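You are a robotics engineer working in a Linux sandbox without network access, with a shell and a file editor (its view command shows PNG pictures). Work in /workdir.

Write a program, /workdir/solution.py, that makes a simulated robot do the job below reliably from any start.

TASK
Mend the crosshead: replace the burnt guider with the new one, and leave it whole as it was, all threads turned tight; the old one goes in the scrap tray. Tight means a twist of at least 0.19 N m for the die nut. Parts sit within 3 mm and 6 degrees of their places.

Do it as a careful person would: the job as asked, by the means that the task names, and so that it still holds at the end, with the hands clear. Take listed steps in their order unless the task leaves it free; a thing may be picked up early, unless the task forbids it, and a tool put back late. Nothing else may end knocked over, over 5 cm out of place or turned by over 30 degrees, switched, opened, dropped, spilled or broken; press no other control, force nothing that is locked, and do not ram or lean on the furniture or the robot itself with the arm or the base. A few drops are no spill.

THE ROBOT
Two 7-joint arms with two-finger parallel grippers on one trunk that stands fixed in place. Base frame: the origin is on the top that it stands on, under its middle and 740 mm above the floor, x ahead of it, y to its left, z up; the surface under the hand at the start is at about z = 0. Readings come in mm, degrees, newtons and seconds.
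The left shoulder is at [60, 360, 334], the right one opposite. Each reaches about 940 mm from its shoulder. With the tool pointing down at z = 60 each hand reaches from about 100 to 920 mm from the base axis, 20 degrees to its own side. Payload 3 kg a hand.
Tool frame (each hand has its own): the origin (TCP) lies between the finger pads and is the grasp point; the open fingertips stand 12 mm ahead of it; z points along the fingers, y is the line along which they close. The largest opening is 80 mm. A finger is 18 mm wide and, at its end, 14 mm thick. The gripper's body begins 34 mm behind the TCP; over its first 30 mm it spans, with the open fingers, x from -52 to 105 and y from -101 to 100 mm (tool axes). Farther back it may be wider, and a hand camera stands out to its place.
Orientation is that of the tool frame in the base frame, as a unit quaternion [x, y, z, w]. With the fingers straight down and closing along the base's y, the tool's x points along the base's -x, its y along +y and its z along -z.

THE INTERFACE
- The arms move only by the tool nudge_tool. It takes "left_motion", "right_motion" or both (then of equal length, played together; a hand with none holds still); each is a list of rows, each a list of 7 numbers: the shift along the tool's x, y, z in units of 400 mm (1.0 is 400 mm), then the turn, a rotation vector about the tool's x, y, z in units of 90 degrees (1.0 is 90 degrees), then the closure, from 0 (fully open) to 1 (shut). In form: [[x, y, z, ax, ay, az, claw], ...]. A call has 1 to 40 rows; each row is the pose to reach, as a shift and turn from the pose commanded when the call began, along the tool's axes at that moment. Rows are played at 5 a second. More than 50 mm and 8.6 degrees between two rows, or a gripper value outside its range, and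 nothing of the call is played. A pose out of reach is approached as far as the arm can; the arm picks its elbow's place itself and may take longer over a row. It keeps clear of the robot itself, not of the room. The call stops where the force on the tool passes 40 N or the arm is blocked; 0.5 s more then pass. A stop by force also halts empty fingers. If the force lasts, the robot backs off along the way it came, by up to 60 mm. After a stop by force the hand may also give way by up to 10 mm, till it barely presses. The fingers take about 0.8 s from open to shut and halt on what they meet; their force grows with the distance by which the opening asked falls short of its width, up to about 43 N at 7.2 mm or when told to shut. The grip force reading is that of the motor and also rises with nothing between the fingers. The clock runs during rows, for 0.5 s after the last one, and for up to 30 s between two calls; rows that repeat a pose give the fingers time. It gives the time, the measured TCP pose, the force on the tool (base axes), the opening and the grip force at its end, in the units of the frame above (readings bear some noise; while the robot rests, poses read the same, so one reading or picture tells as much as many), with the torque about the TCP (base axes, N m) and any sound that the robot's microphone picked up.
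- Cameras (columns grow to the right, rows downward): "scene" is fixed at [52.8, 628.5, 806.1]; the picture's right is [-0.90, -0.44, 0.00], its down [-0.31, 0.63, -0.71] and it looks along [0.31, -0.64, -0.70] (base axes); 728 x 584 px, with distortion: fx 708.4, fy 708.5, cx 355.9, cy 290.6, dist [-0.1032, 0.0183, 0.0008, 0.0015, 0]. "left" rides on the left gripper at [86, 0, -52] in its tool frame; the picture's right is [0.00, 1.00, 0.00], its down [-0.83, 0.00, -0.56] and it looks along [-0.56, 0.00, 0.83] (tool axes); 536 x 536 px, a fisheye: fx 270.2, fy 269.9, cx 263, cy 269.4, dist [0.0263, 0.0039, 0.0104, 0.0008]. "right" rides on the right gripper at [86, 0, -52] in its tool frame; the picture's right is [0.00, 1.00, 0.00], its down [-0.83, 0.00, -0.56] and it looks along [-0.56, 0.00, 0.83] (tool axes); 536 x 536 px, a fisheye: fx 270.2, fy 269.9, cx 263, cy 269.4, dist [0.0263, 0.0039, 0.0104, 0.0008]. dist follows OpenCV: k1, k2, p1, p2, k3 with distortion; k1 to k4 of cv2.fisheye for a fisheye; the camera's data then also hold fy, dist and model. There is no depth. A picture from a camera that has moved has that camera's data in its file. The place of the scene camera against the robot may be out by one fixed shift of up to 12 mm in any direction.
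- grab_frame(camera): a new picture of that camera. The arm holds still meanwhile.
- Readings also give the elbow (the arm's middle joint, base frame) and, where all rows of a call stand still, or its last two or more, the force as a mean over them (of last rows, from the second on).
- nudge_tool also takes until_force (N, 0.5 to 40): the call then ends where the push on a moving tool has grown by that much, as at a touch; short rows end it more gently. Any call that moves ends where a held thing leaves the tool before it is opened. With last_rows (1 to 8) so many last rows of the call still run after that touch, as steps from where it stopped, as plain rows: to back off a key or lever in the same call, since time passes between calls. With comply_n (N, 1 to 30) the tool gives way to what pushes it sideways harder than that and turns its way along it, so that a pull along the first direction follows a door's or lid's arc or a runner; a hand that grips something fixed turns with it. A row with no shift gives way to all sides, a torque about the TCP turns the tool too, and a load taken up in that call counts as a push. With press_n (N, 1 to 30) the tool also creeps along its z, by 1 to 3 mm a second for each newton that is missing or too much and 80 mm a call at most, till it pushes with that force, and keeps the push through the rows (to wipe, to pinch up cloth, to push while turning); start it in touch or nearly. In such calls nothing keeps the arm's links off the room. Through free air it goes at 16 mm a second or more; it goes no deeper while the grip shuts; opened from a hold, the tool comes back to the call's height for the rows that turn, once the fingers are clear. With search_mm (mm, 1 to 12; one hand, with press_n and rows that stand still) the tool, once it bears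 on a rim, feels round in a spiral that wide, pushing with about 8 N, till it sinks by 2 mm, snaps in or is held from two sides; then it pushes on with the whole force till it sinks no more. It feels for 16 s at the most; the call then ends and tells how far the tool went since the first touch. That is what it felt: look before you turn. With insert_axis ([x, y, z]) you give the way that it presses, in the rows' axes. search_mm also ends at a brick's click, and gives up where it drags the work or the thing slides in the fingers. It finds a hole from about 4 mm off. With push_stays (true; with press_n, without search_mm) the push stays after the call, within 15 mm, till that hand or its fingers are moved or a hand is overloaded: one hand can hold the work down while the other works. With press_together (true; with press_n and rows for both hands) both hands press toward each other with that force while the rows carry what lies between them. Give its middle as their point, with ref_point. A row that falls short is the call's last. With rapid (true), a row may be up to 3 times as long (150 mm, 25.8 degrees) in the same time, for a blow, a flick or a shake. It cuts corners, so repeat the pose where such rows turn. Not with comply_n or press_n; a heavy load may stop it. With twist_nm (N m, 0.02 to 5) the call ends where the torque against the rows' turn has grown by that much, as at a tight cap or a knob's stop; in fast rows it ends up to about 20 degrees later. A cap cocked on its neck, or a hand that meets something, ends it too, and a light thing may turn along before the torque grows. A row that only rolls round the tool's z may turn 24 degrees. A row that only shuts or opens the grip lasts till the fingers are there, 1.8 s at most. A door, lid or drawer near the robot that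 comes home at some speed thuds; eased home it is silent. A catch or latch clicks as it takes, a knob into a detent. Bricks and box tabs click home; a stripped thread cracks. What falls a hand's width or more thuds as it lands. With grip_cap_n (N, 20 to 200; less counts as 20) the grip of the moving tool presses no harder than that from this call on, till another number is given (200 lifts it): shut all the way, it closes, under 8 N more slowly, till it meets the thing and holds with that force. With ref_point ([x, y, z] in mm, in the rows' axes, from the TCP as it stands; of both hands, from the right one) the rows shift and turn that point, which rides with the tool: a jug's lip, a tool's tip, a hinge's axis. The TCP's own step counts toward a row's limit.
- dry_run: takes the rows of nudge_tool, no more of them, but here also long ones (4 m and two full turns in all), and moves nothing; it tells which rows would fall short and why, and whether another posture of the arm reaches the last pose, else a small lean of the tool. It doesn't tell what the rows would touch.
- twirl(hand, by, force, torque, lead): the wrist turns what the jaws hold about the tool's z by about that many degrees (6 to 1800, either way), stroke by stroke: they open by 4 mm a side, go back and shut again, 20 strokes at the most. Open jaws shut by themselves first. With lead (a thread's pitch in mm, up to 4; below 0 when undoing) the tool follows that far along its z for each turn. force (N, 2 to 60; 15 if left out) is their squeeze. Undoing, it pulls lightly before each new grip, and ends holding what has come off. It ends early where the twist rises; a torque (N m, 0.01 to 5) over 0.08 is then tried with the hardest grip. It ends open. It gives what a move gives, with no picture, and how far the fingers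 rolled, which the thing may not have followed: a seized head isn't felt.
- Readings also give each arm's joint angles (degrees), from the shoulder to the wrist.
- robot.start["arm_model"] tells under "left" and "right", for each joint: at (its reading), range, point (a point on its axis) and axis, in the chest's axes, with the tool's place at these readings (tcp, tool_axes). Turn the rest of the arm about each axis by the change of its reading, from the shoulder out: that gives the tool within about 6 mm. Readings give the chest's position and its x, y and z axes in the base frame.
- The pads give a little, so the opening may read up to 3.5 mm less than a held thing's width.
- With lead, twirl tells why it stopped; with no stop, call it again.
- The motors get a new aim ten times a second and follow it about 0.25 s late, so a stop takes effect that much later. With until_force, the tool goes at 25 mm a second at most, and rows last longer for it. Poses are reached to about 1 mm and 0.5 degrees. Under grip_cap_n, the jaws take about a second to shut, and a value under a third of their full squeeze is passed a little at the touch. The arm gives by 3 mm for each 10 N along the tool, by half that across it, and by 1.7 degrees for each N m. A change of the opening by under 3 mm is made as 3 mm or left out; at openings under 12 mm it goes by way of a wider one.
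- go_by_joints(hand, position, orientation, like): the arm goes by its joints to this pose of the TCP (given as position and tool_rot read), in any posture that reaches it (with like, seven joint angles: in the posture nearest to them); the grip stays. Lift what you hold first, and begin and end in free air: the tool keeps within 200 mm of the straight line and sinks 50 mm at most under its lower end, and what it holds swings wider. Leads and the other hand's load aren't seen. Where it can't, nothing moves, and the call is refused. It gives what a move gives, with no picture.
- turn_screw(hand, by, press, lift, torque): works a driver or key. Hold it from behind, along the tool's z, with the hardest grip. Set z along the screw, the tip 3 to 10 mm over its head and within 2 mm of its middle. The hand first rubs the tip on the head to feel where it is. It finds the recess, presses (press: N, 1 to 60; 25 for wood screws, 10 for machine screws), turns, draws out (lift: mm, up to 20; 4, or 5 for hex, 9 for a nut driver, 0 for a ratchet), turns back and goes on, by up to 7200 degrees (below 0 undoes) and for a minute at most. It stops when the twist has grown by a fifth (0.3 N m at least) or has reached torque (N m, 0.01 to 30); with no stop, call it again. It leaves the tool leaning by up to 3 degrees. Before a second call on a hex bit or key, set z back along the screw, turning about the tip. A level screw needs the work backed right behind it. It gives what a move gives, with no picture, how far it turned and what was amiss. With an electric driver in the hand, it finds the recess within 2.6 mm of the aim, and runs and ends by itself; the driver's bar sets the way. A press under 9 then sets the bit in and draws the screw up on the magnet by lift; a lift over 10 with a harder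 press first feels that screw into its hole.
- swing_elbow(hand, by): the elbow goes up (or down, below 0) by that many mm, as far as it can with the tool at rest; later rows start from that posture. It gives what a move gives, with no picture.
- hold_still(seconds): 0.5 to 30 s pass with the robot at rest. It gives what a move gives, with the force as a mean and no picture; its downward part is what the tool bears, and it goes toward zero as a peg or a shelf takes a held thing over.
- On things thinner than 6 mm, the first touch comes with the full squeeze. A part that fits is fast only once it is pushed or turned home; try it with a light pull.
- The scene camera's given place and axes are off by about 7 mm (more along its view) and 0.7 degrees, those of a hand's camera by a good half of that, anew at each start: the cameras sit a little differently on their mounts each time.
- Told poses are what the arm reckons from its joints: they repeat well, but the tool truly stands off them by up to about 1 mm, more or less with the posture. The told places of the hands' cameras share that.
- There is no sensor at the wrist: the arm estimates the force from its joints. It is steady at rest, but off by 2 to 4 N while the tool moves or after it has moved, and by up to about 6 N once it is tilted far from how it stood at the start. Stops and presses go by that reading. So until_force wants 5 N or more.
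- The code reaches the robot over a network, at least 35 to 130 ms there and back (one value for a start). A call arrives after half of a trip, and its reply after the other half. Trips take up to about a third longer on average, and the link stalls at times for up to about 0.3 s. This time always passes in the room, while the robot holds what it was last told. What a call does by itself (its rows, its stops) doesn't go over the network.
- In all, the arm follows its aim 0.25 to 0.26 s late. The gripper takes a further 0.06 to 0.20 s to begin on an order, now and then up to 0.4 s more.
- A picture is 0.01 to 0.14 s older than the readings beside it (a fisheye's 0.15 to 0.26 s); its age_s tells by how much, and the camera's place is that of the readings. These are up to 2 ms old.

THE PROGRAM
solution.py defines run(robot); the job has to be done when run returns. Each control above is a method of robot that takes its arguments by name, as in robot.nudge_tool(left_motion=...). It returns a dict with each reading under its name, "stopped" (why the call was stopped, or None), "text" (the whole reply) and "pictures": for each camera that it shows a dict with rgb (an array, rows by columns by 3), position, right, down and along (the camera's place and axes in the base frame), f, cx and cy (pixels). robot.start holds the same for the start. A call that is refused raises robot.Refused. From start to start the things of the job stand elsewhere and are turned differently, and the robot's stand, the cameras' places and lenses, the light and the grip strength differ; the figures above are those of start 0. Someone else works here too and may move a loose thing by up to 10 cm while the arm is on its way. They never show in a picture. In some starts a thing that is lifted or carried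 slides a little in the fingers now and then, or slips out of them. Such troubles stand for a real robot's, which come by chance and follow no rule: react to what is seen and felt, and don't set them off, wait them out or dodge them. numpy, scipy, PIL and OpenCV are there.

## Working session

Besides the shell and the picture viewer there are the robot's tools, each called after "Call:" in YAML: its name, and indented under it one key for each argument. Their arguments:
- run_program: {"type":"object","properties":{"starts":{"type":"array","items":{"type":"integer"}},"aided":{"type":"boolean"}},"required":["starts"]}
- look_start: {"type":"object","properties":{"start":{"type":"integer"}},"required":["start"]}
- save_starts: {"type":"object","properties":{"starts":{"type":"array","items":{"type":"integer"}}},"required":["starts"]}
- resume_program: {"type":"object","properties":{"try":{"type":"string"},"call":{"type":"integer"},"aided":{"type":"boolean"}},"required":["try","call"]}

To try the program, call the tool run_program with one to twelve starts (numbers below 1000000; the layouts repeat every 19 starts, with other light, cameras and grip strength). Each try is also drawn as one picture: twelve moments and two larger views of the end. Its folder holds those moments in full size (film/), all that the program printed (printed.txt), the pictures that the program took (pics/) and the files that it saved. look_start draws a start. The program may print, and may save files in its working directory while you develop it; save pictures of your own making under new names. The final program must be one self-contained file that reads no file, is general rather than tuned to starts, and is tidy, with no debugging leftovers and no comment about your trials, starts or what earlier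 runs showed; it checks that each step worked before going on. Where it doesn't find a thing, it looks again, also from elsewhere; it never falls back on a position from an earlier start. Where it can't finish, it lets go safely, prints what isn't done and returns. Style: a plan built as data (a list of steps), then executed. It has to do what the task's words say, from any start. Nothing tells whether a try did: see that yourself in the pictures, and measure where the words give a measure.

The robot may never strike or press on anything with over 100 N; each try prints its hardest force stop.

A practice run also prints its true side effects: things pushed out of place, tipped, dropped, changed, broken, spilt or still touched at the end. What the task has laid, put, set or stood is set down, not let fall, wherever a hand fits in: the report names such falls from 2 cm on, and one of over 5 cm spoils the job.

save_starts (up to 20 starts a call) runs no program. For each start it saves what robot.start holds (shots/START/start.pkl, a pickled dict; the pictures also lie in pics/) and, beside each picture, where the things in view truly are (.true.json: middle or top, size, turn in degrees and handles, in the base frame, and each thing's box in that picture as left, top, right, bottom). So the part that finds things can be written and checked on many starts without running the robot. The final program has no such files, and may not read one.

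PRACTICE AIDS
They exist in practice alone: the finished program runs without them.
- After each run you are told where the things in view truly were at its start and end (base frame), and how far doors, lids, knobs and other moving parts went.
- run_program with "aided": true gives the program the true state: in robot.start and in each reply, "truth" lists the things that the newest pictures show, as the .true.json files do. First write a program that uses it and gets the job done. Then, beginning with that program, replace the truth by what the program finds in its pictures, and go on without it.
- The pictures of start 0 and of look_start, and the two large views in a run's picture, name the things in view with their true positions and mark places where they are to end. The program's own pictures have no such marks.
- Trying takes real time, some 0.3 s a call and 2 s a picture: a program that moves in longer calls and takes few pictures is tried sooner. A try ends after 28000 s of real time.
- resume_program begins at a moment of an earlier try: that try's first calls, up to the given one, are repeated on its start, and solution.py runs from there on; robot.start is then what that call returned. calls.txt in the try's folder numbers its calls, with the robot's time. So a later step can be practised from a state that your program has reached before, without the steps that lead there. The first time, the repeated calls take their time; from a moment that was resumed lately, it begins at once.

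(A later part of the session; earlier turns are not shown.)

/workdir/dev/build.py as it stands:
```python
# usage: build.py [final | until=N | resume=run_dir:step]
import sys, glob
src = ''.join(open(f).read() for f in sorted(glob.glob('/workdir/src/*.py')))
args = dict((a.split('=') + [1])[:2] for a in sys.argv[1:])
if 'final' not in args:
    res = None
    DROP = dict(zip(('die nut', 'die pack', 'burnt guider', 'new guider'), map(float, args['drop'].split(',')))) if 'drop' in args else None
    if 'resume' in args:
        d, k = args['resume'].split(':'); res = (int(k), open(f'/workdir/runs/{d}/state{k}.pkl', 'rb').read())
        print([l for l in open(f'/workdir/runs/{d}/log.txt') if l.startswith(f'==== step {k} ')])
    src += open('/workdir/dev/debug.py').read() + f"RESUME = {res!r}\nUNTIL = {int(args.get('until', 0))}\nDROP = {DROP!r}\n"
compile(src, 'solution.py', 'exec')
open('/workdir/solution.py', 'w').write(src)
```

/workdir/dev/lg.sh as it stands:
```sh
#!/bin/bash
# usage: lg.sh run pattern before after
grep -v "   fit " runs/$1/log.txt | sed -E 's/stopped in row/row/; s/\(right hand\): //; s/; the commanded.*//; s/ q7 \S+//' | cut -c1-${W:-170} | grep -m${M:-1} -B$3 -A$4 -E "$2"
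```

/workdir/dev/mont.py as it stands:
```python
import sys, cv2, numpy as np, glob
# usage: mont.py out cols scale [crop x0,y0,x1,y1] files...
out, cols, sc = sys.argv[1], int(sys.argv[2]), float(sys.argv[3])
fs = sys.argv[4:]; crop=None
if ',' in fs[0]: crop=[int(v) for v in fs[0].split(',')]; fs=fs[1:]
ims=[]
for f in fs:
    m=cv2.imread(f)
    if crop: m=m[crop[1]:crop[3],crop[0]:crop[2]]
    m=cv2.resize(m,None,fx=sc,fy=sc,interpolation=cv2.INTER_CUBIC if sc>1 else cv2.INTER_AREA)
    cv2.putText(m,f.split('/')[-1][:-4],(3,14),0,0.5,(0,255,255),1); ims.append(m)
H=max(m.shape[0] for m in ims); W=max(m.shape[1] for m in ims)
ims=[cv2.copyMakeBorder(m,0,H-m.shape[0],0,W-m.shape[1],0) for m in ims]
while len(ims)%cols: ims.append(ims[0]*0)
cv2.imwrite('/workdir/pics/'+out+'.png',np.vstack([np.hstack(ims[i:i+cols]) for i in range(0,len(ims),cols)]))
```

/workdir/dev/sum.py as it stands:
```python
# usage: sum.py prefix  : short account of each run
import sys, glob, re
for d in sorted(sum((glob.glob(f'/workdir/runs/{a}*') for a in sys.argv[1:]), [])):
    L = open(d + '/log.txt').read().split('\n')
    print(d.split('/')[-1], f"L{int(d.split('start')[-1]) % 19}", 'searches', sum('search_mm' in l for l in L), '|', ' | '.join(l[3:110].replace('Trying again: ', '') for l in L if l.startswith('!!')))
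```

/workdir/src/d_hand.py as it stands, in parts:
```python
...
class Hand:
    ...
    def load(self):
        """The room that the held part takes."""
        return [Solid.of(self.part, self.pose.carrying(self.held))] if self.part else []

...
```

Call:
run_program:
  starts: [77]
  aided: true

```text
start 77: the program ran to its end; ended at 345 s after 187 calls; force stops 0; side effects: none; picture: runs/019_start77/film.png
truly, at the start (base frame, mm): new guider middle [302.0, 85.0, 9.0], turned -82.0 degrees; crosshead die middle [205.0, 150.0, 130.0], turned -90.0 degrees; pressure ring middle [205.0, 150.0, 139.0], turned -90.0 degrees; die nut middle [205.0, 150.0, 115.0], turned -90.0 degrees; scrap top [284.0, -112.0, 4.0], turned -93.0 degrees; leaflet middle [459.0, 51.0, 133.0], turned -88.0 degrees
truly, at the end (base frame, mm): new guider middle [205.0, 150.0, 99.0], turned 81.0 degrees; crosshead die middle [205.0, 150.0, 130.0], turned -85.0 degrees; pressure ring middle [205.0, 149.0, 139.0], turned -86.0 degrees; die nut middle [205.0, 150.0, 115.0], turned -100.0 degrees; burnt guider middle [285.0, -114.0, 29.0], turned -60.0 degrees; scrap top [284.0, -112.0, 4.0], turned -93.0 degrees; leaflet middle [459.0, 51.0, 133.0], turned -88.0 degrees; scrap tray middle [284.0, -112.0, 18.0], turned -93.0 degrees
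The crosshead is mended.
cpu 24 calls 187 pics 23
```

```bash
cd /workdir && python dev/build.py drop=0.3,0.3,0.3,0.3
```

```text
(no output)
```

Call:
run_program:
  starts: [78,79,80,81,82,84,85,86,89,90,94,96]
  aided: true

```text
start 78: the program ran to its end; ended at 326 s after 191 calls; force stops 0; side effects: none; picture: runs/020_start78/film.png
truly, at the start (base frame, mm): new guider middle [260.0, 37.0, 25.0], turned -115.0 degrees; crosshead die middle [255.0, 150.0, 130.0], turned -90.0 degrees; pressure ring middle [255.0, 150.0, 139.0], turned -90.0 degrees; die nut middle [255.0, 150.0, 115.0], turned -90.0 degrees; scrap top [328.0, -117.0, 4.0], turned -89.0 degrees; leaflet middle [535.0, 230.0, 133.0], turned -97.0 degrees
truly, at the end (base frame, mm): new guider middle [255.0, 150.0, 99.0], turned -100.0 degrees; crosshead die middle [255.0, 150.0, 130.0], turned -88.0 degrees; pressure ring middle [255.0, 150.0, 139.0], turned -88.0 degrees; die nut middle [255.0, 150.0, 115.0], turned -109.0 degrees; burnt guider middle [328.0, -119.0, 29.0], turned -105.0 degrees; scrap top [328.0, -117.0, 4.0], turned -89.0 degrees; leaflet middle [535.0, 230.0, 133.0], turned -97.0 degrees; scrap tray middle [328.0, -117.0, 18.0], turned -89.0 degrees
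The crosshead is mended.
cpu 23 calls 191 pics 23

start 79: the program ran to its end; ended at 318 s after 217 calls; force stops 0; side effects: none; picture: runs/020_start79/film.png
truly, at the start (base frame, mm): new guider middle [155.0, -38.0, 25.0], turned 104.0 degrees; crosshead die middle [255.0, 50.0, 130.0], turned -90.0 degrees; pressure ring middle [255.0, 50.0, 139.0], turned -90.0 degrees; die nut middle [255.0, 50.0, 115.0], turned -90.0 degrees; scrap top [311.0, -203.0, 4.0], turned 82.0 degrees; leaflet middle [552.0, 125.0, 133.0], turned -83.0 degrees
truly, at the end (base frame, mm): new guider middle [255.0, 50.0, 99.0], turned -179.0 degrees; crosshead die middle [255.0, 50.0, 130.0], turned -90.0 degrees; pressure ring middle [255.0, 50.0, 139.0], turned -89.0 degrees; die nut middle [255.0, 50.0, 115.0], turned -103.0 degrees; burnt guider middle [312.0, -201.0, 29.0], turned 121.0 degrees; scrap top [311.0, -202.0, 4.0], turned 82.0 degrees; leaflet middle [552.0, 125.0, 133.0], turned -83.0 degrees; scrap tray middle [311.0, -202.0, 18.0], turned 82.0 degrees
Trying again: the scrap tray is not where it was.
Trying again: the scrap tray is not where it was.
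The crosshead is mended.
cpu 23 calls 217 pics 25

start 80: the program ran to its end; ended at 268 s after 145 calls; force stops 0; side effects: none; picture: runs/020_start80/film.png
truly, at the start (base frame, mm): new guider middle [329.0, -267.0, 25.0], turned -64.0 degrees; crosshead die middle [305.0, 0.0, 130.0], turned -90.0 degrees; pressure ring middle [305.0, 0.0, 139.0], turned -90.0 degrees; die nut middle [305.0, 0.0, 115.0], turned -90.0 degrees; scrap top [369.0, -164.0, 4.0], turned -172.0 degrees; leaflet middle [584.0, -3.0, 133.0], turned -86.0 degrees; scrap tray middle [369.0, -164.0, 18.0], turned -172.0 degrees
truly, at the end (base frame, mm): new guider middle [307.0, -35.0, 98.0], turned 80.0 degrees; die carrier middle [301.0, 161.0, 18.0], turned -59.0 degrees; crosshead die middle [300.0, 161.0, 45.0], turned -59.0 degrees; pressure ring middle [300.0, 160.0, 54.0], turned -59.0 degrees; die nut middle [160.0, 43.0, 36.0], turned -64.0 degrees; burnt guider middle [368.0, -162.0, 29.0], turned -119.0 degrees; scrap top [369.0, -164.0, 4.0], turned -172.0 degrees; scrap tray middle [369.0, -164.0, 18.0], turned -172.0 degrees
Trying again: the new guider has slipped from the fingers.
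Stopped: the new guider is nowhere to be seen. Not done: fit the new guider; fit the die carrier; fit the die; fit the pressure ring; put on the die nut; tighten the die nut; withdraw.
cpu 63 calls 145 pics 24

start 81: the program ran to its end; ended at 509 s after 256 calls; force stops 0; side effects: none; picture: runs/020_start81/film.png
truly, at the start (base frame, mm): new guider middle [301.0, 36.0, 25.0], turned -127.0 degrees; crosshead die middle [305.0, 150.0, 130.0], turned -90.0 degrees; pressure ring middle [305.0, 150.0, 139.0], turned -90.0 degrees; die nut middle [305.0, 150.0, 115.0], turned -90.0 degrees; scrap top [364.0, -88.0, 4.0], turned -112.0 degrees; leaflet middle [509.0, 241.0, 133.0], turned -81.0 degrees
truly, at the end (base frame, mm): new guider middle [305.0, 150.0, 99.0], turned -123.0 degrees; die carrier middle [396.0, 38.0, 19.0], turned -140.0 degrees; crosshead die middle [405.0, -25.0, 13.0], turned 46.0 degrees; pressure ring middle [452.0, -16.0, 6.0], turned -157.0 degrees; die nut middle [141.0, 59.0, 36.0], turned -41.0 degrees; burnt guider middle [365.0, -89.0, 29.0], turned -75.0 degrees; scrap top [364.0, -88.0, 4.0], turned -113.0 degrees; leaflet middle [509.0, 241.0, 133.0], turned -81.0 degrees; scrap tray middle [364.0, -88.0, 18.0], turned -113.0 degrees
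Trying again: the new guider has slipped from the fingers.
Trying again: the die pack has slipped from the fingers.
Trying again: the die carrier cannot be gripped where it seems to be.
Trying again: the die carrier cannot be gripped where it seems to be.
Trying again: the die carrier cannot be gripped where it seems to be.
Trying again: the die carrier cannot be gripped where it seems to be.
Trying again: the die carrier cannot be gripped where it seems to be.
Trying again: the die carrier cannot be gripped where it seems to be.
Trying again: the die carrier cannot be gripped where it seems to be.
Stopped: the die carrier cannot be gripped where it seems to be. Not done: fit the die carrier; fit the die; fit the pressure ring; put on the die nut; tighten the die nut; withdraw.
cpu 154 calls 256 pics 55

start 82: the program ran to its end; ended at 371 s after 185 calls; force stops 0; side effects: xh old was dropped, not set down; picture: runs/020_start82/film.png
truly, at the start (base frame, mm): new guider middle [270.0, -140.0, 25.0], turned 21.0 degrees; crosshead die middle [255.0, 100.0, 130.0], turned -90.0 degrees; pressure ring middle [255.0, 100.0, 139.0], turned -90.0 degrees; die nut middle [255.0, 100.0, 115.0], turned -90.0 degrees; scrap top [358.0, -43.0, 4.0], turned -158.0 degrees; leaflet middle [591.0, 107.0, 133.0], turned -87.0 degrees
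truly, at the end (base frame, mm): new guider middle [270.0, -140.0, 25.0], turned 21.0 degrees; die carrier middle [420.0, -201.0, 18.0], turned -120.0 degrees; crosshead die middle [420.0, -201.0, 45.0], turned -120.0 degrees; pressure ring middle [420.0, -201.0, 54.0], turned -120.0 degrees; die nut middle [400.0, 200.0, 36.0], turned -106.0 degrees; burnt guider middle [300.0, -5.0, 9.0], turned -60.0 degrees; scrap top [365.0, -55.0, 4.0], turned -158.0 degrees; scrap tray middle [365.0, -55.0, 18.0], turned -158.0 degrees; leaflet middle [591.0, 107.0, 133.0], turned -87.0 degrees
Trying again: the burnt guider has slipped from the fingers.
Trying again: the burnt guider cannot be gripped where it seems to be.
Trying again: the burnt guider cannot be gripped where it seems to be.
Trying again: the burnt guider cannot be gripped where it seems to be.
Trying again: the burnt guider cannot be gripped where it seems to be.
Trying again: the burnt guider cannot be gripped where it seems to be.
Trying again: the burnt guider cannot be gripped where it seems to be.
Trying again: the burnt guider cannot be gripped where it seems to be.
Stopped: the burnt guider cannot be gripped where it seems to be. Not done: put the burnt guider in the scrap tray; fit the new guider; fit the die carrier; fit the die; fit the pressure ring; put on the die nut; tighten the die nut; withdraw.
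cpu 92 calls 185 pics 38

start 84: the program ran to its end; ended at 344 s after 218 calls; force stops 0; side effects: none; picture: runs/020_start84/film.png
truly, at the start (base frame, mm): new guider middle [358.0, -66.0, 25.0], turned -134.0 degrees; crosshead die middle [305.0, 50.0, 130.0], turned -90.0 degrees; pressure ring middle [305.0, 50.0, 139.0], turned -90.0 degrees; die nut middle [305.0, 50.0, 115.0], turned -90.0 degrees; scrap top [349.0, -205.0, 4.0], turned -89.0 degrees; leaflet middle [620.0, 38.0, 133.0], turned -78.0 degrees; scrap tray middle [349.0, -205.0, 18.0], turned -89.0 degrees
truly, at the end (base frame, mm): new guider middle [305.0, 50.0, 99.0], turned -118.0 degrees; crosshead die middle [305.0, 50.0, 130.0], turned -84.0 degrees; pressure ring middle [305.0, 49.0, 139.0], turned -85.0 degrees; die nut middle [305.0, 50.0, 115.0], turned -97.0 degrees; burnt guider middle [350.0, -206.0, 29.0], turned 172.0 degrees; scrap top [349.0, -205.0, 4.0], turned -89.0 degrees; leaflet middle [620.0, 38.0, 133.0], turned -78.0 degrees; scrap tray middle [349.0, -205.0, 18.0], turned -89.0 degrees
Trying again: the burnt guider has slipped from the fingers.
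The crosshead is mended.
cpu 34 calls 218 pics 28

start 85: the program ran to its end; ended at 504 s after 261 calls; force stops 0; side effects: none; picture: runs/020_start85/film.png
truly, at the start (base frame, mm): new guider middle [343.0, 72.0, 25.0], turned -161.0 degrees; crosshead die middle [255.0, 200.0, 130.0], turned -90.0 degrees; pressure ring middle [255.0, 200.0, 139.0], turned -90.0 degrees; die nut middle [255.0, 200.0, 115.0], turned -90.0 degrees; scrap top [89.0, 122.0, 4.0], turned 12.0 degrees; leaflet middle [545.0, 186.0, 133.0], turned -107.0 degrees
truly, at the end (base frame, mm): new guider middle [255.0, 200.0, 99.0], turned 11.0 degrees; die carrier middle [255.0, 200.0, 103.0], turned -2.0 degrees; crosshead die middle [255.0, 200.0, 130.0], turned -2.0 degrees; pressure ring middle [255.0, 199.0, 139.0], turned -3.0 degrees; die nut middle [319.0, -80.0, 36.0], turned -122.0 degrees; burnt guider middle [108.0, 127.0, 29.0], turned -30.0 degrees; scrap top [89.0, 122.0, 4.0], turned 12.0 degrees; scrap tray middle [89.0, 122.0, 18.0], turned 12.0 degrees; leaflet middle [548.0, 186.0, 133.0], turned -107.0 degrees
Trying again: the new guider has slipped from the fingers.
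Trying again: the new guider cannot be gripped where it seems to be.
Trying again: the hand met something on its way down to the new guider.
Trying again: the new guider cannot be gripped where it seems to be.
Trying again: the new guider cannot be gripped where it seems to be.
Trying again: the die pack has slipped from the fingers.
Trying again: the die pack has slipped from the fingers.
CRASH Refused('row 1 steps farther than a row can; nothing moved') [('call', 67), ('_answer', 53)]
cpu 125 calls 260 pics 46

start 86: the program ran to its end; ended at 339 s after 205 calls; force stops 0; side effects: xh old was dropped, not set down; picture: runs/020_start86/film.png
truly, at the start (base frame, mm): new guider middle [453.0, 121.0, 25.0], turned 0.0 degrees; crosshead die middle [305.0, 150.0, 130.0], turned -90.0 degrees; pressure ring middle [305.0, 150.0, 139.0], turned -90.0 degrees; die nut middle [305.0, 150.0, 115.0], turned -90.0 degrees; scrap top [415.0, -111.0, 4.0], turned 102.0 degrees; leaflet middle [626.0, 35.0, 133.0], turned -95.0 degrees; scrap tray middle [415.0, -111.0, 18.0], turned 102.0 degrees
truly, at the end (base frame, mm): new guider middle [305.0, 150.0, 99.0], turned -16.0 degrees; crosshead die middle [305.0, 150.0, 130.0], turned -90.0 degrees; pressure ring middle [305.0, 149.0, 139.0], turned -90.0 degrees; die nut middle [305.0, 150.0, 115.0], turned -59.0 degrees; burnt guider middle [417.0, -113.0, 29.0], turned -149.0 degrees; scrap top [415.0, -111.0, 4.0], turned 102.0 degrees; leaflet middle [626.0, 35.0, 133.0], turned -95.0 degrees; scrap tray middle [415.0, -111.0, 18.0], turned 102.0 degrees
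Trying again: the burnt guider has slipped from the fingers.
The crosshead is mended.
cpu 32 calls 205 pics 25

start 89: the program ran to its end; ended at 406 s after 196 calls; force stops 0; side effects: xh old was dropped, not set down; picture: runs/020_start89/film.png
truly, at the start (base frame, mm): new guider middle [151.0, -37.0, 25.0], turned 126.0 degrees; crosshead die middle [255.0, 50.0, 130.0], turned -90.0 degrees; pressure ring middle [255.0, 50.0, 139.0], turned -90.0 degrees; die nut middle [255.0, 50.0, 115.0], turned -90.0 degrees; scrap top [321.0, -98.0, 4.0], turned -173.0 degrees; leaflet middle [579.0, 65.0, 133.0], turned -94.0 degrees
truly, at the end (base frame, mm): new guider middle [151.0, -37.0, 25.0], turned 126.0 degrees; die carrier middle [362.0, -199.0, 18.0], turned -116.0 degrees; crosshead die middle [362.0, -199.0, 45.0], turned -121.0 degrees; pressure ring middle [361.0, -199.0, 54.0], turned -122.0 degrees; die nut middle [381.0, 179.0, 36.0], turned -102.0 degrees; burnt guider middle [259.0, -42.0, 9.0], turned -62.0 degrees; scrap top [321.0, -98.0, 4.0], turned -173.0 degrees; scrap tray middle [321.0, -98.0, 18.0], turned -173.0 degrees; leaflet middle [579.0, 65.0, 133.0], turned -94.0 degrees
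Trying again: the die pack has slipped from the fingers.
Trying again: the burnt guider has slipped from the fingers.
Trying again: the burnt guider cannot be gripped where it seems to be.
Trying again: the burnt guider cannot be gripped where it seems to be.
Trying again: the burnt guider cannot be gripped where it seems to be.
Trying again: the burnt guider cannot be gripped where it seems to be.
Trying again: the burnt guider cannot be gripped where it seems to be.
Trying again: the burnt guider cannot be gripped where it seems to be.
Trying again: the burnt guider cannot be gripped where it seems to be.
Stopped: the burnt guider cannot be gripped where it seems to be. Not done: put the burnt guider in the scrap tray; fit the new guider; fit the die carrier; fit the die; fit the pressure ring; put on the die nut; tighten the die nut; withdraw.
cpu 124 calls 196 pics 41

start 90: the program ran to its end; ended at 417 s after 370 calls; force stops 0; side effects: none; picture: runs/020_start90/film.png
truly, at the start (base frame, mm): new guider middle [427.0, 66.0, 25.0], turned -155.0 degrees; crosshead die middle [305.0, 150.0, 130.0], turned -90.0 degrees; pressure ring middle [305.0, 150.0, 139.0], turned -90.0 degrees; die nut middle [305.0, 150.0, 115.0], turned -90.0 degrees; scrap top [364.0, -118.0, 4.0], turned -60.0 degrees; leaflet middle [605.0, 119.0, 133.0], turned -82.0 degrees; scrap tray middle [364.0, -118.0, 18.0], turned -60.0 degrees
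truly, at the end (base frame, mm): new guider middle [305.0, 150.0, 99.0], turned -135.0 degrees; die carrier middle [449.0, -158.0, 18.0], turned -129.0 degrees; crosshead die middle [448.0, -158.0, 45.0], turned -127.0 degrees; pressure ring middle [448.0, -157.0, 54.0], turned -122.0 degrees; die nut middle [159.0, 60.0, 36.0], turned -57.0 degrees; burnt guider middle [365.0, -115.0, 29.0], turned -134.0 degrees; scrap top [363.0, -117.0, 4.0], turned -59.0 degrees; scrap tray middle [363.0, -117.0, 18.0], turned -59.0 degrees; leaflet middle [605.0, 119.0, 133.0], turned -82.0 degrees
Trying again: the die pack has slipped from the fingers.
Trying again: the die pack has slipped from the fingers.
Trying again: the die pack has slipped from the fingers.
Trying again: the hand finds no way there.
Trying again: the hand finds no way there.
Trying again: the hand finds no way there.
Trying again: the hand finds no way there.
Trying again: the hand finds no way there.
Trying again: the hand finds no way there.
Stopped: the hand finds no way there. Not done: fit the die carrier; fit the die; fit the pressure ring; put on the die nut; tighten the die nut; withdraw.
cpu 129 calls 370 pics 28

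start 94: the program ran to its end; ended at 309 s after 145 calls; force stops 0; side effects: xh old is still touched; picture: runs/020_start94/film.png
truly, at the start (base frame, mm): new guider middle [174.0, -41.0, 25.0], turned 30.0 degrees; crosshead die middle [305.0, 100.0, 130.0], turned -90.0 degrees; pressure ring middle [305.0, 100.0, 139.0], turned -90.0 degrees; die nut middle [305.0, 100.0, 115.0], turned -90.0 degrees; scrap top [397.0, -158.0, 4.0], turned -102.0 degrees; leaflet middle [494.0, 157.0, 133.0], turned -83.0 degrees; scrap tray middle [397.0, -158.0, 18.0], turned -102.0 degrees
truly, at the end (base frame, mm): new guider middle [174.0, -41.0, 25.0], turned 30.0 degrees; die carrier middle [477.0, -111.0, 19.0], turned -94.0 degrees; crosshead die middle [787.0, -91.0, 11.0], turned -169.0 degrees; pressure ring middle [618.0, -100.0, 6.0], turned -50.0 degrees; die nut middle [161.0, 99.0, 36.0], turned -69.0 degrees; burnt guider middle [274.0, 246.0, 323.0], turned 178.0 degrees; scrap top [393.0, -159.0, 4.0], turned -99.0 degrees; leaflet middle [494.0, 157.0, 133.0], turned -83.0 degrees
Trying again: the die pack has slipped from the fingers.
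Trying again: the burnt guider has slipped from the fingers.
While stopping: there is no place for the burnt guider.
Stopped: there is no place for the burnt guider. Not done: put the burnt guider in the scrap tray; fit the new guider; fit the die carrier; fit the die; fit the pressure ring; put on the die nut; tighten the die nut; withdraw.
cpu 91 calls 145 pics 27

start 96: the program ran to its end; ended at 385 s after 208 calls; force stops 0; side effects: none; picture: runs/020_start96/film.png
truly, at the start (base frame, mm): new guider middle [302.0, 85.0, 9.0], turned -82.0 degrees; crosshead die middle [205.0, 150.0, 130.0], turned -90.0 degrees; pressure ring middle [205.0, 150.0, 139.0], turned -90.0 degrees; die nut middle [205.0, 150.0, 115.0], turned -90.0 degrees; scrap top [284.0, -112.0, 4.0], turned -93.0 degrees; leaflet middle [459.0, 51.0, 133.0], turned -88.0 degrees
truly, at the end (base frame, mm): new guider middle [205.0, 150.0, 99.0], turned 78.0 degrees; die carrier middle [205.0, 150.0, 103.0], turned -90.0 degrees; crosshead die middle [205.0, 150.0, 130.0], turned -90.0 degrees; pressure ring middle [205.0, 150.0, 139.0], turned -90.0 degrees; die nut middle [292.0, -144.0, 30.0], turned 168.0 degrees; burnt guider middle [254.0, -149.0, 13.0], turned -6.0 degrees; scrap top [287.0, -125.0, 4.0], turned -96.0 degrees; scrap tray middle [287.0, -125.0, 18.0], turned -96.0 degrees; leaflet middle [459.0, 51.0, 133.0], turned -88.0 degrees
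Trying again: the die nut has slipped from the fingers.
Trying again: the die nut has slipped from the fingers.
Trying again: the die nut cannot be gripped where it seems to be.
Trying again: the die nut cannot be gripped where it seems to be.
Trying again: the hand met something on its way down to the die nut.
CRASH Refused('row 1 steps farther than a row can; nothing moved') [('call', 67), ('_answer', 53)]
cpu 75 calls 207 pics 36
```

```bash
cd /workdir; for d in runs/01[0-7]*; do n=$(grep -c -E "left the tool|slipped" $d/log.txt 2>/dev/null); [ "$n" != "0" ] && echo $d $n; done; ls -d runs/01[0-7]* | wc -l; for r in 013_start39 017_start39 017_start74; do echo == $r; W=200 dev/lg.sh $r "left the tool|slipped" 6 6; done
```

```text
runs/010_start19
runs/010_start20
runs/010_start21
runs/010_start22
runs/010_start23
runs/010_start25
runs/010_start26
runs/010_start27
runs/010_start28
runs/010_start29
runs/010_start30
runs/010_start31
runs/011_start24
runs/011_start32
runs/011_start33
runs/011_start34
runs/011_start35
runs/011_start36
runs/011_start37
runs/013_start39 1
runs/014_start39
runs/015_start39
runs/016_start5
runs/017_start74 3
47
== 013_start39
  #49 r t91.8 n15  p[205.5, 149.7, 191.4] y120 p-0.3 F[0.2, 0.2, 0.3] Mz0.03 w79.9 f0.1  
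  #50 picture 7
    sight_head   -> P([205.8 149.3   0. ] y-0 p0.0)
  #51 r t93.0 n2  p[205.6, 149.6, 191.3] y120 p0.1 F[0.2, 0.2, -0.1] Mz-0.01 w79.9 f0.1  
  #52 r t96.0 n3 {'until_force': 8} p[205.4, 149.3, 136.8] y120 p0.1 F[0.5, -0.1, -1.0] Mz0.16 w79.9 f0.2  
  #53 r t97.7 n1 {'grip_cap_n': 200} p[205.5, 149.4, 137.0] y120 p-0.2 F[0.6, -0.5, -0.9] Mz0.06 w51.6 f39.0  
  #54 r t99.9 n9  p[205.2, 149.4, 211.8] y120 p-0.1 F[-0.4, -0.8, -0.5] Mz-0.18 w5.7 f0.1 row 9 the held thing left the tool
!! Trying again: the die nut has left the fingers.
>> recover  the die nut has left the fingers
  #55 r t101.1 n1  p[205.7, 149.3, 211.9] y120 p-0.1 F[-0.5, -1.2, -0.2] Mz-0.18 w40.0 f0.1  
  #56 r t102.1 n2  p[205.0, 149.5, 220.5] y120 p-0.1 F[0.0, -1.3, -0.3] Mz0.02 w40.0 f0.1  
  #57 r t103.1 n2  p[205.5, 149.6, 204.3] y119 p-0.0 F[0.9, -0.9, 0.6] Mz0.03 w40.0 f0.0  
  #58 picture 8
== 017_start39
== 017_start74
  #85 picture 13
    near new guider P([201.6 114.7   0. ] y0 p0.0) 0.61
  #86 r t154.4 n2  p[201.7, 114.2, 94.7] y75 p-14.8 F[-1.3, -2.2, -1.4] Mz0.0 w46.1 f0.1  
  #87 r t157.7 n3 {'until_force': 8} p[202.2, 115.4, 34.2] y75 p-15.4 F[-0.7, -0.8, -1.5] Mz0.08 w46.1 f0.0  
  #88 r t158.9 n1 {'grip_cap_n': 200} p[202.2, 115.3, 34.2] y75 p-15.4 F[-0.4, -1.1, -1.1] Mz0.03 w17.0 f26.0  
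      T new guider [202, 114, 25] y-10 t2
  #89 r t160.2 n5  p[202.0, 115.2, 102.4] y75 p-15.4 F[-1.0, -1.2, -1.9] Mz-0.13 w0.0 f18.8 row 4 the held thing left the tool
      T new guider [203, 114, 25] y-6 t0
!! Trying again: the new guider has slipped from the fingers.
>> recover  the new guider has slipped from the fingers
  #90 r t161.6 n4  p[202.0, 115.2, 102.3] y75 p-15.4 F[-1.0, -1.0, -2.0] Mz-0.16 w0.0 f18.9  
  #91 r t162.6 n1  p[202.0, 115.2, 102.2] y75 p-15.4 F[-1.0, -1.0, -2.0] Mz-0.17 w14.1 f0.1  
  #92 r t163.6 n2  p[202.0, 115.2, 102.3] y75 p-15.4 F[-1.0, -1.1, -2.0] Mz-0.16 w14.1 f0.0  
```

```bash
cd /workdir && for d in runs/01[0-7]*; do f=$d/printed.txt; n=$(grep -c -i -E "left the tool|slipped|left the fingers" $f 2>/dev/null); [ "$n" != "0" ] && echo $d $n; done; for r in 014_start39 015_start39; do grep -i -E "left the" -B3 -A3 runs/$r/printed.txt | cut -c1-220 | head -30; done; python dev/sum.py 013 017 | cut -c1-260; grep -h "fit_load" runs/017*/log.txt | grep False | cut -c1-200 | awk '{print $2,$3,$(NF-5),$(NF-4),$(NF-3),$(NF-2),$(NF-1),$NF}' | head -70
```

```text
runs/013_start39 2
runs/015_start39 1
runs/017_start74 1
   T e nut [205, 149, 163] y12 t0
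go t 104.8 p [205.8, 149.5, 188.1] e [ -0.1  -0.3 119.9] F [0.1, -0.1, 0.3] M [-0.24, -0.12, -0.12] w 54.0 0.0 q7 -36.7 
   T e nut [205, 150, 123] y7 t0
go t 105.4 p [205.6, 148.7, 187.5] e [ -0.1  -0.3 120. ] F [0.0, -0.4, 0.6] M [-0.03, -0.18, 0.07] w 0.0 30.3 q7 -36.8 stopped in row 1 (right hand): the held thing left the tool; the commanded 
   T e nut [205, 150, 123] y7 t0
013_start38 L0 searches 0 | Stopped: the new guider cannot be brought to its seat as it is held. Not done: fit the new guider; fit the  | cpu 13 calls 97 pics 14
013_start39 L1 searches 0 | the die nut has left the fingers. | the arm was stopped: stopped in row 6 (right hand): the force on the tool passed its limit at | the arm was stopped: stopped in row 2 (right hand): the force on the tool passed its limit at | the 
013_start41 L3 searches 2 | the die pack does not go down on its seat. | The crosshead is mended. | cpu 16 calls 179 pics 25
013_start44 L6 searches 1 | The crosshead is mended. | cpu 16 calls 174 pics 24
013_start45 L7 searches 0 | Stopped: the new guider cannot be brought to its seat as it is held. Not done: fit the new guider; fit the  | cpu 12 calls 97 pics 14
013_start47 L9 searches 0 | Stopped: the new guider cannot be brought to its seat as it is held. Not done: fit the new guider; fit the  | cpu 13 calls 97 pics 14
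013_start48 L10 searches 0 | Stopped: the die nut cannot be gripped where it is. Not done: put on the die nut; tighten the die nut; with | cpu 18 calls 130 pics 23
013_start49 L11 searches 0 | Stopped: the new guider does not sit in its place. Not done: fit the new guider; fit the carrier with the d | cpu 12 calls 105 pics 16
013_start50 L12 searches 0 | the new guider is not where it seemed to be. | the new guider is not where it seemed to be. | the new guider is not where it seemed to be. | the new guider is not where it seemed to be. | the new guider is not where it seemed to be
013_start53 L15 searches 0 | Stopped: the new guider cannot be brought to its seat as it is held. Not done: fit the new guider; fit the  | cpu 12 calls 127 pics 14
013_start54 L16 searches 0 | Stopped: the new guider cannot be gripped where it is. Not done: fit the new guider; fit the carrier with t | cpu 12 calls 92 pics 13
013_start55 L17 searches 0 | The crosshead is mended. | cpu 16 calls 173 pics 24
017_start39 L1 searches 0 | the new guider cannot be gripped where it seems to be. | the new guider cannot be gripped where it seems to be. | the new guider cannot be gripped where it seems to be. | the new guider cannot be gripped where it seems to be. | the 
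017_start48 L10 searches 1 | The crosshead is mended. | cpu 20 calls 184 pics 23
017_start57 L0 searches 1 | The crosshead is mended. | cpu 19 calls 168 pics 23
017_start58 L1 searches 0 | the scrap tray is not where it was. | the scrap tray is not where it was. | the scrap tray is not where it was. | the new guider cannot be gripped where it seems to be. | the new guider cannot be gripped where it seems to be. | the 
017_start64 L7 searches 1 | The crosshead is mended. | cpu 19 calls 174 pics 23
017_start66 L9 searches 0 | the arm was stopped: stopped in row 11 (right hand): the force on the tool passed its limit a | The crosshead is mended. | cpu 21 calls 174 pics 23
017_start67 L10 searches 1 | The crosshead is mended. | cpu 20 calls 169 pics 23
017_start68 L11 searches 1 | the scrap tray is not where it was. | the scrap tray is not where it was. | the scrap tray is not where it was. | The crosshead is mended. | cpu 20 calls 185 pics 26
017_start69 L12 searches 0 | The crosshead is mended. | cpu 59 calls 187 pics 33
017_start72 L15 searches 1 | the die nut jams. | The crosshead is mended. | cpu 20 calls 213 pics 24
017_start73 L16 searches 0 | The crosshead is mended. | cpu 19 calls 173 pics 23
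017_start74 L17 searches 0 | the new guider has slipped from the fingers. | The crosshead is mended. | cpu 29 calls 186 pics 28
die nut Fit([ 0.5 0.7 0.7 -0.8] m0.69)
die pack Fit([ 1.2 0.3 0.5 -0.6] m0.67)
die pack -> Fit([-2.3 -0.2 1.5 -1.9] m0.64)
burnt guider -> Fit([-0.6 0.5 1.2 -4.2] m0.74)
die nut Fit([ 0.5 -0.7 0.5 -0.7] m0.72)
die pack Fit([ 1. -0.7 1.4 -0.8] m0.62)
burnt guider Fit([-0.7 0.5 0.2 -2. ] m0.79)
new guider -> Fit([-0.1 -0.4 0.5 -0.9] m0.80)
die pack Fit([ 0.8 -0.6 0.6 0.1] m0.68)
die nut Fit([ 0.9 -0.6 0.6 -0.7] m0.69)
die nut -> Fit([-0.2 0.3 -0.1 -0.3] m0.77)
die pack -> Fit([1.7 0.5 1.1 0.6] m0.74)
burnt guider -> Fit([-1.6 -0.3 0.9 -3.4] m0.87)
new guider Fit([ 0.5 -0.2 -2.6 -4.9] m0.60)
die pack -> Fit([-2.5 -0.2 1.9 -2.1] m0.73)
die nut -> Fit([-0.5 -0.5 0.1 -0.5] m0.68)
die nut -> Fit([-1.3 0.4 0.6 -0.8] m0.60)
die pack Fit([ 0. -0.8 1.2 -0.6] m0.73)
burnt guider Fit([ 0.9 -0.5 0.5 4.2] m0.62)
burnt guider -> Fit([-3.6 0. 3.2 -1.7] m0.70)
burnt guider -> Fit([-2.8 0.2 1.6 -3.5] m0.52)
burnt guider Fit([ 0.6 0.1 -0.2 1.7] m0.63)
die nut Fit([ 0.6 -0.4 0.2 -0.2] m0.66)
die pack Fit([ 0.8 -0.8 1.1 -0.4] m0.74)
burnt guider Fit([ 0.6 -0.1 1. -3.1] m0.82)
new guider Fit([ -2. -0.5 -0.8 -11.9] m0.52)
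die pack Fit([ 0.4 -0.8 1.8 0.3] m0.66)
die nut -> Fit([-0.1 -1.1 0.9 -0.6] m0.69)
die nut Fit([ 0.7 -0.4 -0. -0.3] m0.72)
die pack -> Fit([-0.1 -0.7 2. -3.6] m0.69)
burnt guider -> Fit([-1.2 -0.4 0.8 -3.1] m0.87)
new guider Fit([ 1.4 -0.2 -1.2 -2.5] m0.62)
die pack -> Fit([-1. -0.2 1.6 -0.6] m0.78)
die nut -> Fit([-0.5 -0.4 0.7 -0.7] m0.73)
die nut Fit([ 0.9 0.6 0.8 -0.5] m0.72)
die pack Fit([ 1.1 0.7 2.4 -1.2] m0.65)
burnt guider -> Fit([-0.4 0.4 0.3 1.1] m0.63)
new guider -> Fit([0.6 1.1 0.9 0.4] m0.63)
die pack -> Fit([-0.2 0.9 0.1 0.2] m0.66)
die nut Fit([ 0. 0.6 0. -0.4] m0.68)
die nut Fit([ 0.3 0.3 1.2 -0.7] m0.74)
die pack -> Fit([0.8 0.1 1.4 0.1] m0.80)
burnt guider -> Fit([-1.4 -0. 1.6 -3.8] m0.79)
burnt guider -> Fit([-2.5 0.4 1.4 -3.2] m0.85)
burnt guider -> Fit([-2.9 -0. 1.3 -3.4] m0.77)
burnt guider Fit([-2.6 0.1 1. -3. ] m0.79)
new guider Fit([ 2.8 0.4 -0.6 -1.4] m0.96)
die pack Fit([ 0.1 0.1 1. -0.1] m0.71)
die nut -> Fit([-0.2 0.1 0.7 -0.8] m0.75)
die nut -> Fit([-0.7 -0.1 1.1 -0.8] m0.62)
die pack -> Fit([-0.4 0. 2. -1.6] m0.69)
burnt guider Fit([-1.7 -0.1 0.2 -4. ] m0.77)
new guider Fit([ 0.9 0. -1.1 -4.8] m0.63)
die pack -> Fit([1.1 0.3 0.6 0.3] m0.67)
die nut 0.7 -0.1 0.9 -1. ] m0.68)
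die nut Fit([ 0.5 -0.6 0.7 -0.8] m0.69)
die pack Fit([-0.1 0.5 2.8 -2. ] m0.73)
burnt guider -> Fit([-4.7 0.7 4.5 0.5] m0.61)
new guider Fit([ 0.7 -0.1 -1.8 -4.7] m0.66)
die pack -> Fit([-0.5 -0.3 2.4 -1.5] m0.72)
die nut Fit([ 0.5 -0.1 1. -0.4] m0.77)
die nut Fit([0.3 0.3 1.7 0. ] m0.67)
die pack Fit([ 0.4 0.4 2.5 -1.6] m0.62)
burnt guider -> Fit([-1.5 -0.5 2.8 -4.2] m0.66)
new guider Fit([-0.7 0.1 -1.2 1. ] m0.74)
die pack Fit([ 1.7 0.3 0.4 -0.1] m0.68)
die nut -> Fit([-0.7 0.3 1.9 -0.7] m0.69)
die nut -> Fit([-0.7 -0.5 0.8 -1.2] m0.75)
die pack Fit([ 0.5 -0.5 2.4 -1.9] m0.56)
burnt guider 7.8 -0.6 0.1 -19. ] m0.61)
```

```bash
cd /workdir && tail -32 runs/020_start85/log.txt | grep -v "   fit " | cut -c1-200; echo; tail -24 runs/020_start96/log.txt | cut -c1-200
```

```text
    ~~~~~~~~~~~~~~~^^^^^^
  File "solution.py", line 1277, in check_seat
    rise = self.height_on_head(part, self.look_at_head())
                                     ~~~~~~~~~~~~~~~~~^^
  File "solution.py", line 880, in look_at_head
    return self.look_from(Pose(head.at + UP * (self.bench.stack_top() + 30), yaw))
           ~~~~~~~~~~~~~~^^^^^^^^^^^^^^^^^^^^^^^^^^^^^^^^^^^^^^^^^^^^^^^^^^^^^^^^^
  File "solution.py", line 873, in look_from
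    self.travel(pose)
    ~~~~~~~~~~~^^^^^^
  File "solution.py", line 1471, in g
    try: r = f(*a, **k)
             ~^^^^^^^^^
  File "solution.py", line 861, in travel
    return hand.move(*route, goal)
           ~~~~~~~~~^^^^^^^^^^^^^^
  File "solution.py", line 737, in move
    stopped = self.play(self.rows(poses[first:first + 40]), **options)
  File "solution.py", line 723, in play
    self.reading = self.robot.nudge_tool(**{f'{self.side}_motion': rows}, **options)
                   ~~~~~~~~~~~~~~~~~~~~~^^^^^^^^^^^^^^^^^^^^^^^^^^^^^^^^^^^^^^^^^^^^
  File "solution.py", line 1443, in call
    rep = getattr(s.r, name)(**kw); _S['calls'] += 1
           ~~~~~~~~~~~~^^
Refused: row 1 steps farther than a row can; nothing moved

!! CRASH Refused('row 1 steps farther than a row can; nothing moved') [('call', 67), ('_answer', 53)]
!! cpu 125 calls 260 pics 46

    self.travel(pose)
    ~~~~~~~~~~~^^^^^^
  File "solution.py", line 1471, in g
    try: r = f(*a, **k)
             ~^^^^^^^^^
  File "solution.py", line 861, in travel
    return hand.move(*route, goal)
           ~~~~~~~~~^^^^^^^^^^^^^^
  File "solution.py", line 737, in move
    stopped = self.play(self.rows(poses[first:first + 40]), **options)
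  File "solution.py", line 723, in play
    self.reading = self.robot.nudge_tool(**{f'{self.side}_motion': rows}, **options)
                   ~~~~~~~~~~~~~~~~~~~~~^^^^^^^^^^^^^^^^^^^^^^^^^^^^^^^^^^^^^^^^^^^^
  File "solution.py", line 1443, in call
    rep = getattr(s.r, name)(**kw); _S['calls'] += 1
           ~~~~~~~~~~~~^^
Refused: row 1 steps farther than a row can; nothing moved

!! CRASH Refused('row 1 steps farther than a row can; nothing moved') [('call', 67), ('_answer', 53)]
!! cpu 75 calls 207 pics 36
```

```bash
cd /workdir && W=190 dev/lg.sh 020_start90 "finds no way" 32 3;  W=190 M=2 dev/lg.sh 020_start79 "tray is not" 7 1
```

```text
  #154 r t312.1 n1 {'grip_cap_n': 200} p[450.1, -158.5, 30.4] y135 p-0.1 F[0.2, -0.3, 0.5] Mz0.15 w37.6 f32.5  
  #155 r t313.7 n5  p[450.3, -158.4, 111.5] y135 p-0.1 F[0.8, -0.3, -3.7] Mz-0.14 w37.6 f32.3  
      T die carrier [450, -158, 99] y-129 t0; crosshead die [450, -158, 126] y-127 t0; pressure ring [449, -158, 135] y-122 t0
>> insert  die pack
    placing  P([306.5 150.2  85. ] y-0 p0.0) -> P([306.5 150.2 115.5] y105 p0.0)
!! FORCED DROP die pack row 0 of 3
  #159 r t317.4 n4  p[449.9, -158.0, 185.2] y135 p-0.1 F[0.0, -0.4, -2.1] Mz-0.14 w0.0 f23.9  
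      T die carrier [449, -158, 18] y-129 t0; crosshead die [448, -158, 45] y-127 t0; pressure ring [448, -157, 54] y-122 t0
!! Trying again: the die pack has slipped from the fingers.
>> recover  the die pack has slipped from the fingers
  #160 r t318.8 n4  p[449.9, -158.0, 185.2] y135 p-0.1 F[0.0, -0.5, -2.0] Mz-0.13 w0.0 f23.4  
  #161 r t319.8 n1  p[449.9, -158.1, 185.1] y135 p-0.1 F[0.2, -0.5, -2.0] Mz-0.13 w14.1 f0.1  
  #162 r t320.9 n2  p[449.9, -158.1, 185.2] y135 p-0.1 F[0.2, -0.4, -2.0] Mz-0.14 w14.1 f0.1  
>> retrieve  die pack
>> search  die pack carrier with the die die carrier [ 449.9 -158.   185.2]
  #164 r t327.3 n28  p[450.1, -158.4, 219.3] y-58 p-0.1 F[1.3, 0.4, -1.2] Mz-0.11 w14.1 f0.0  
  #165 picture 25
  #167 r t331.0 n14  p[449.9, -158.3, 220.4] y27 p0.2 F[0.6, 0.8, -1.0] Mz0.11 w14.1 f0.1  
  #168 picture 26
    find_slab   red  P([ 364.7 -117.5    0. ] y-59 p0.0) -> P([ 364.1 -116.7    0. ] y-59 p0.0) 0.80
    find_slab   white  P([257.4 -53.3   0. ] y-90 p0.0) -> P([257.6 -53.2   0. ] y-90 p0.0) 0.82
  #170 r t336.4 n15  p[449.8, -157.9, 220.3] y117 p0.1 F[0.0, -0.1, -1.7] Mz0.03 w14.1 f0.0  
  #171 picture 27
  #173 r t340.1 n14  p[449.8, -157.9, 219.6] y-157 p-0.1 F[0.5, 2.0, 0.7] Mz0.09 w14.1 f0.0  
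  #174 picture 28
    find_slab   red  P([ 364.1 -116.7    0. ] y-59 p0.0) -> P([ 365.1 -115.9    0. ] y-60 p0.0) 0.73
    find_slab   white  P([257.6 -53.2   0. ] y-90 p0.0) -> P([257.9 -53.8   0. ] y-90 p0.0) 0.76
    anywhere die pack -> P([176.7 312.6  19. ] y24 p90.0) 0.79
    anywhere carrier with the die -> P([176.8 313.   19. ] y23 p90.0) 0.73
    anywhere die carrier -> P([ 444.5 -151.9   36. ] y0 p180.0) 0.34
>> take  die pack
    choose_grasp  die pack P([176.7 312.6  19. ] y24 p90.0) -> G(P([205.7 325.3  19. ] y204 p-25.0) o66 held P([ 28.8  -0.  -13.4] y0 p-65.0))
!! Trying again: the hand finds no way there.
>> recover  the hand finds no way there
   dry runs short: 30
  #206 r t376.6 n1  p[449.8, -157.9, 219.6] y-157 p-0.1 F[0.6, 2.0, 0.8] Mz0.09 w27.9 f0.0  
    placing  P([ 312.1 -201.6    4. ] y0 p0.0) -> P([ 312.1 -201.6   36. ] y135 p0.0)
  #82 r t146.3 n12  p[312.0, -202.3, 141.9] y135 p-0.1 F[-1.2, 0.6, 0.8] Mz0.0 w16.9 f39.7  
      T burnt guider [312, -202, 135] y-59 t2
  #83 picture 11
    fit_load  burnt guider P([  0.   0. -32.] y0 p0.0) True -> Fit([ 2.1 -0.2  0.   0.9] m0.55)
    fit_load  burnt guider P([  0.   0. -32.] y0 p0.0) False -> Fit([  6.1  -0.3   1.  -19.3] m0.58)
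    find_slab   red  P([ 312.1 -201.6    0. ] y80 p0.0) -> P([ 303.7 -190.2    0. ] y172 p0.0) 0.66
!! Trying again: the scrap tray is not where it was.
>> recover  the scrap tray is not where it was
>> take  burnt guider
```

```bash
cd /workdir && for r in 020_start85 020_start96; do W=230 dev/lg.sh $r "^Traceback" 9 0; tail -2 runs/$r/calls.txt | cut -c1-400; done; python dev/mont.py /tmp/m.png 2 1 $(ls runs/020_start90/pics/*right.png | tail -4)
```

```text
    sight_head   -> P([256.4 198.6   0. ] y-0 p0.0)
  #255 r t482.1 n2  p[255.7, 198.3, 164.7] y120 p-16.0 F[0.3, -0.1, -2.4] Mz0.0 w37.8 f30.1  
      T die carrier [256, 198, 150] y-4 t1; crosshead die [256, 198, 177] y-4 t1; pressure ring [256, 197, 185] y-5 t1
  #256 r t484.7 n3 {'until_force': 7} p[256.3, 198.3, 123.5] y120 p-16.0 F[1.3, 0.7, -2.6] Mz0.04 w37.8 f30.4 row 2 the force on the tool changed by as much as was asked
      T die carrier [256, 198, 109] y-4 t2; crosshead die [257, 198, 136] y-4 t2; pressure ring [257, 197, 144] y-5 t2
  #257 r t501.3 n2 {'press_n': 10, 'search_mm': 3} p[255.2, 199.0, 116.5] y123 p-16.3 F[2.6, 0.9, -1.3] Mz0.0 w37.8 f29.8 row 2 it sank and bears again, or is held from two sides
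      T die carrier [255, 199, 103] y-2 t1; crosshead die [255, 199, 130] y-2 t1; pressure ring [255, 199, 139] y-3 t1
  #258 r t502.3 n1  p[255.2, 199.1, 116.5] y123 p-16.3 F[2.0, 0.3, 1.2] Mz0.0 w51.8 f0.1  
  #259 r t503.6 n4  p[256.1, 198.7, 175.8] y123 p-16.3 F[1.2, -0.8, 1.7] Mz0.01 w51.8 f0.0  
Traceback (most recent call last):
259 503.6 s nudge_tool
260 503.7 s dry_run
    near die nut P([ 300.1 -111.1   30. ] y258 p90.0) 0.51
  #202 r t380.1 n3  p[289.8, -161.0, 95.4] y83 p-25.0 F[1.4, -0.2, -0.6] Mz0.24 w58.9 f0.0  
  #203 r t382.9 n3 {'until_force': 8} p[288.9, -160.8, 49.5] y84 p-25.1 F[2.3, 0.7, -0.6] Mz0.3 w58.9 f0.0 row 2 the force on the tool changed by as much as was asked
!! Trying again: the hand met something on its way down to the die nut.
>> recover  the hand met something on its way down to the die nut
  #204 r t383.9 n1  p[288.8, -160.9, 49.6] y84 p-25.0 F[2.2, 0.1, -1.6] Mz0.29 w72.8 f0.1  
  #205 r t385.0 n3  p[289.6, -161.2, 95.1] y84 p-24.9 F[0.6, 0.4, -0.6] Mz-0.05 w72.8 f0.0  
>> take  die nut
    choose_grasp  die nut P([ 300.1 -111.1   30. ] y258 p90.0) -> G(P([ 289.2 -161.1   30. ] y84 p-25.0) o59 held P([ 46.1  -0.  -21.5] y0 p-65.0))
Traceback (most recent call last):
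206 385.2 s dry_run
207 385.3 s dry_run
```

View /tmp/m.png

```text
The path /tmp/m.png does not exist. Please provide a valid path.
```

```bash
cd /workdir && cat dev/mont.py; ls runs/020_start90/pics | tail -5; cat > dev/vw.py <<'E'
# usage: vw.py run n1 n2 ... : montage of the program's pictures
import sys, pickle, cv2, numpy as np
ims = [pickle.load(open(f'/workdir/runs/{sys.argv[1]}/view{int(n):02d}.pkl', 'rb'))['pic']['rgb'][:, :, ::-1] for n in sys.argv[2:]]
while len(ims) % 2 and len(ims) > 1: ims.append(ims[0] * 0)
cv2.imwrite('/tmp/m.png', np.vstack([np.hstack(ims[i:i + 2]) for i in range(0, len(ims), 2)]))
E
python dev/vw.py 020_start90 25 26 27 28
```

```text
import sys, cv2, numpy as np, glob
# usage: mont.py out cols scale [crop x0,y0,x1,y1] files...
out, cols, sc = sys.argv[1], int(sys.argv[2]), float(sys.argv[3])
fs = sys.argv[4:]; crop=None
if ',' in fs[0]: crop=[int(v) for v in fs[0].split(',')]; fs=fs[1:]
ims=[]
for f in fs:
    m=cv2.imread(f)
    if crop: m=m[crop[1]:crop[3],crop[0]:crop[2]]
    m=cv2.resize(m,None,fx=sc,fy=sc,interpolation=cv2.INTER_CUBIC if sc>1 else cv2.INTER_AREA)
    cv2.putText(m,f.split('/')[-1][:-4],(3,14),0,0.5,(0,255,255),1); ims.append(m)
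H=max(m.shape[0] for m in ims); W=max(m.shape[1] for m in ims)
ims=[cv2.copyMakeBorder(m,0,H-m.shape[0],0,W-m.shape[1],0) for m in ims]
while len(ims)%cols: ims.append(ims[0]*0)
cv2.imwrite('/workdir/pics/'+out+'.png',np.vstack([np.hstack(ims[i:i+cols]) for i in range(0,len(ims),cols)]))
198_right.png
202_right.json
202_right.png
205_right.json
205_right.png
```

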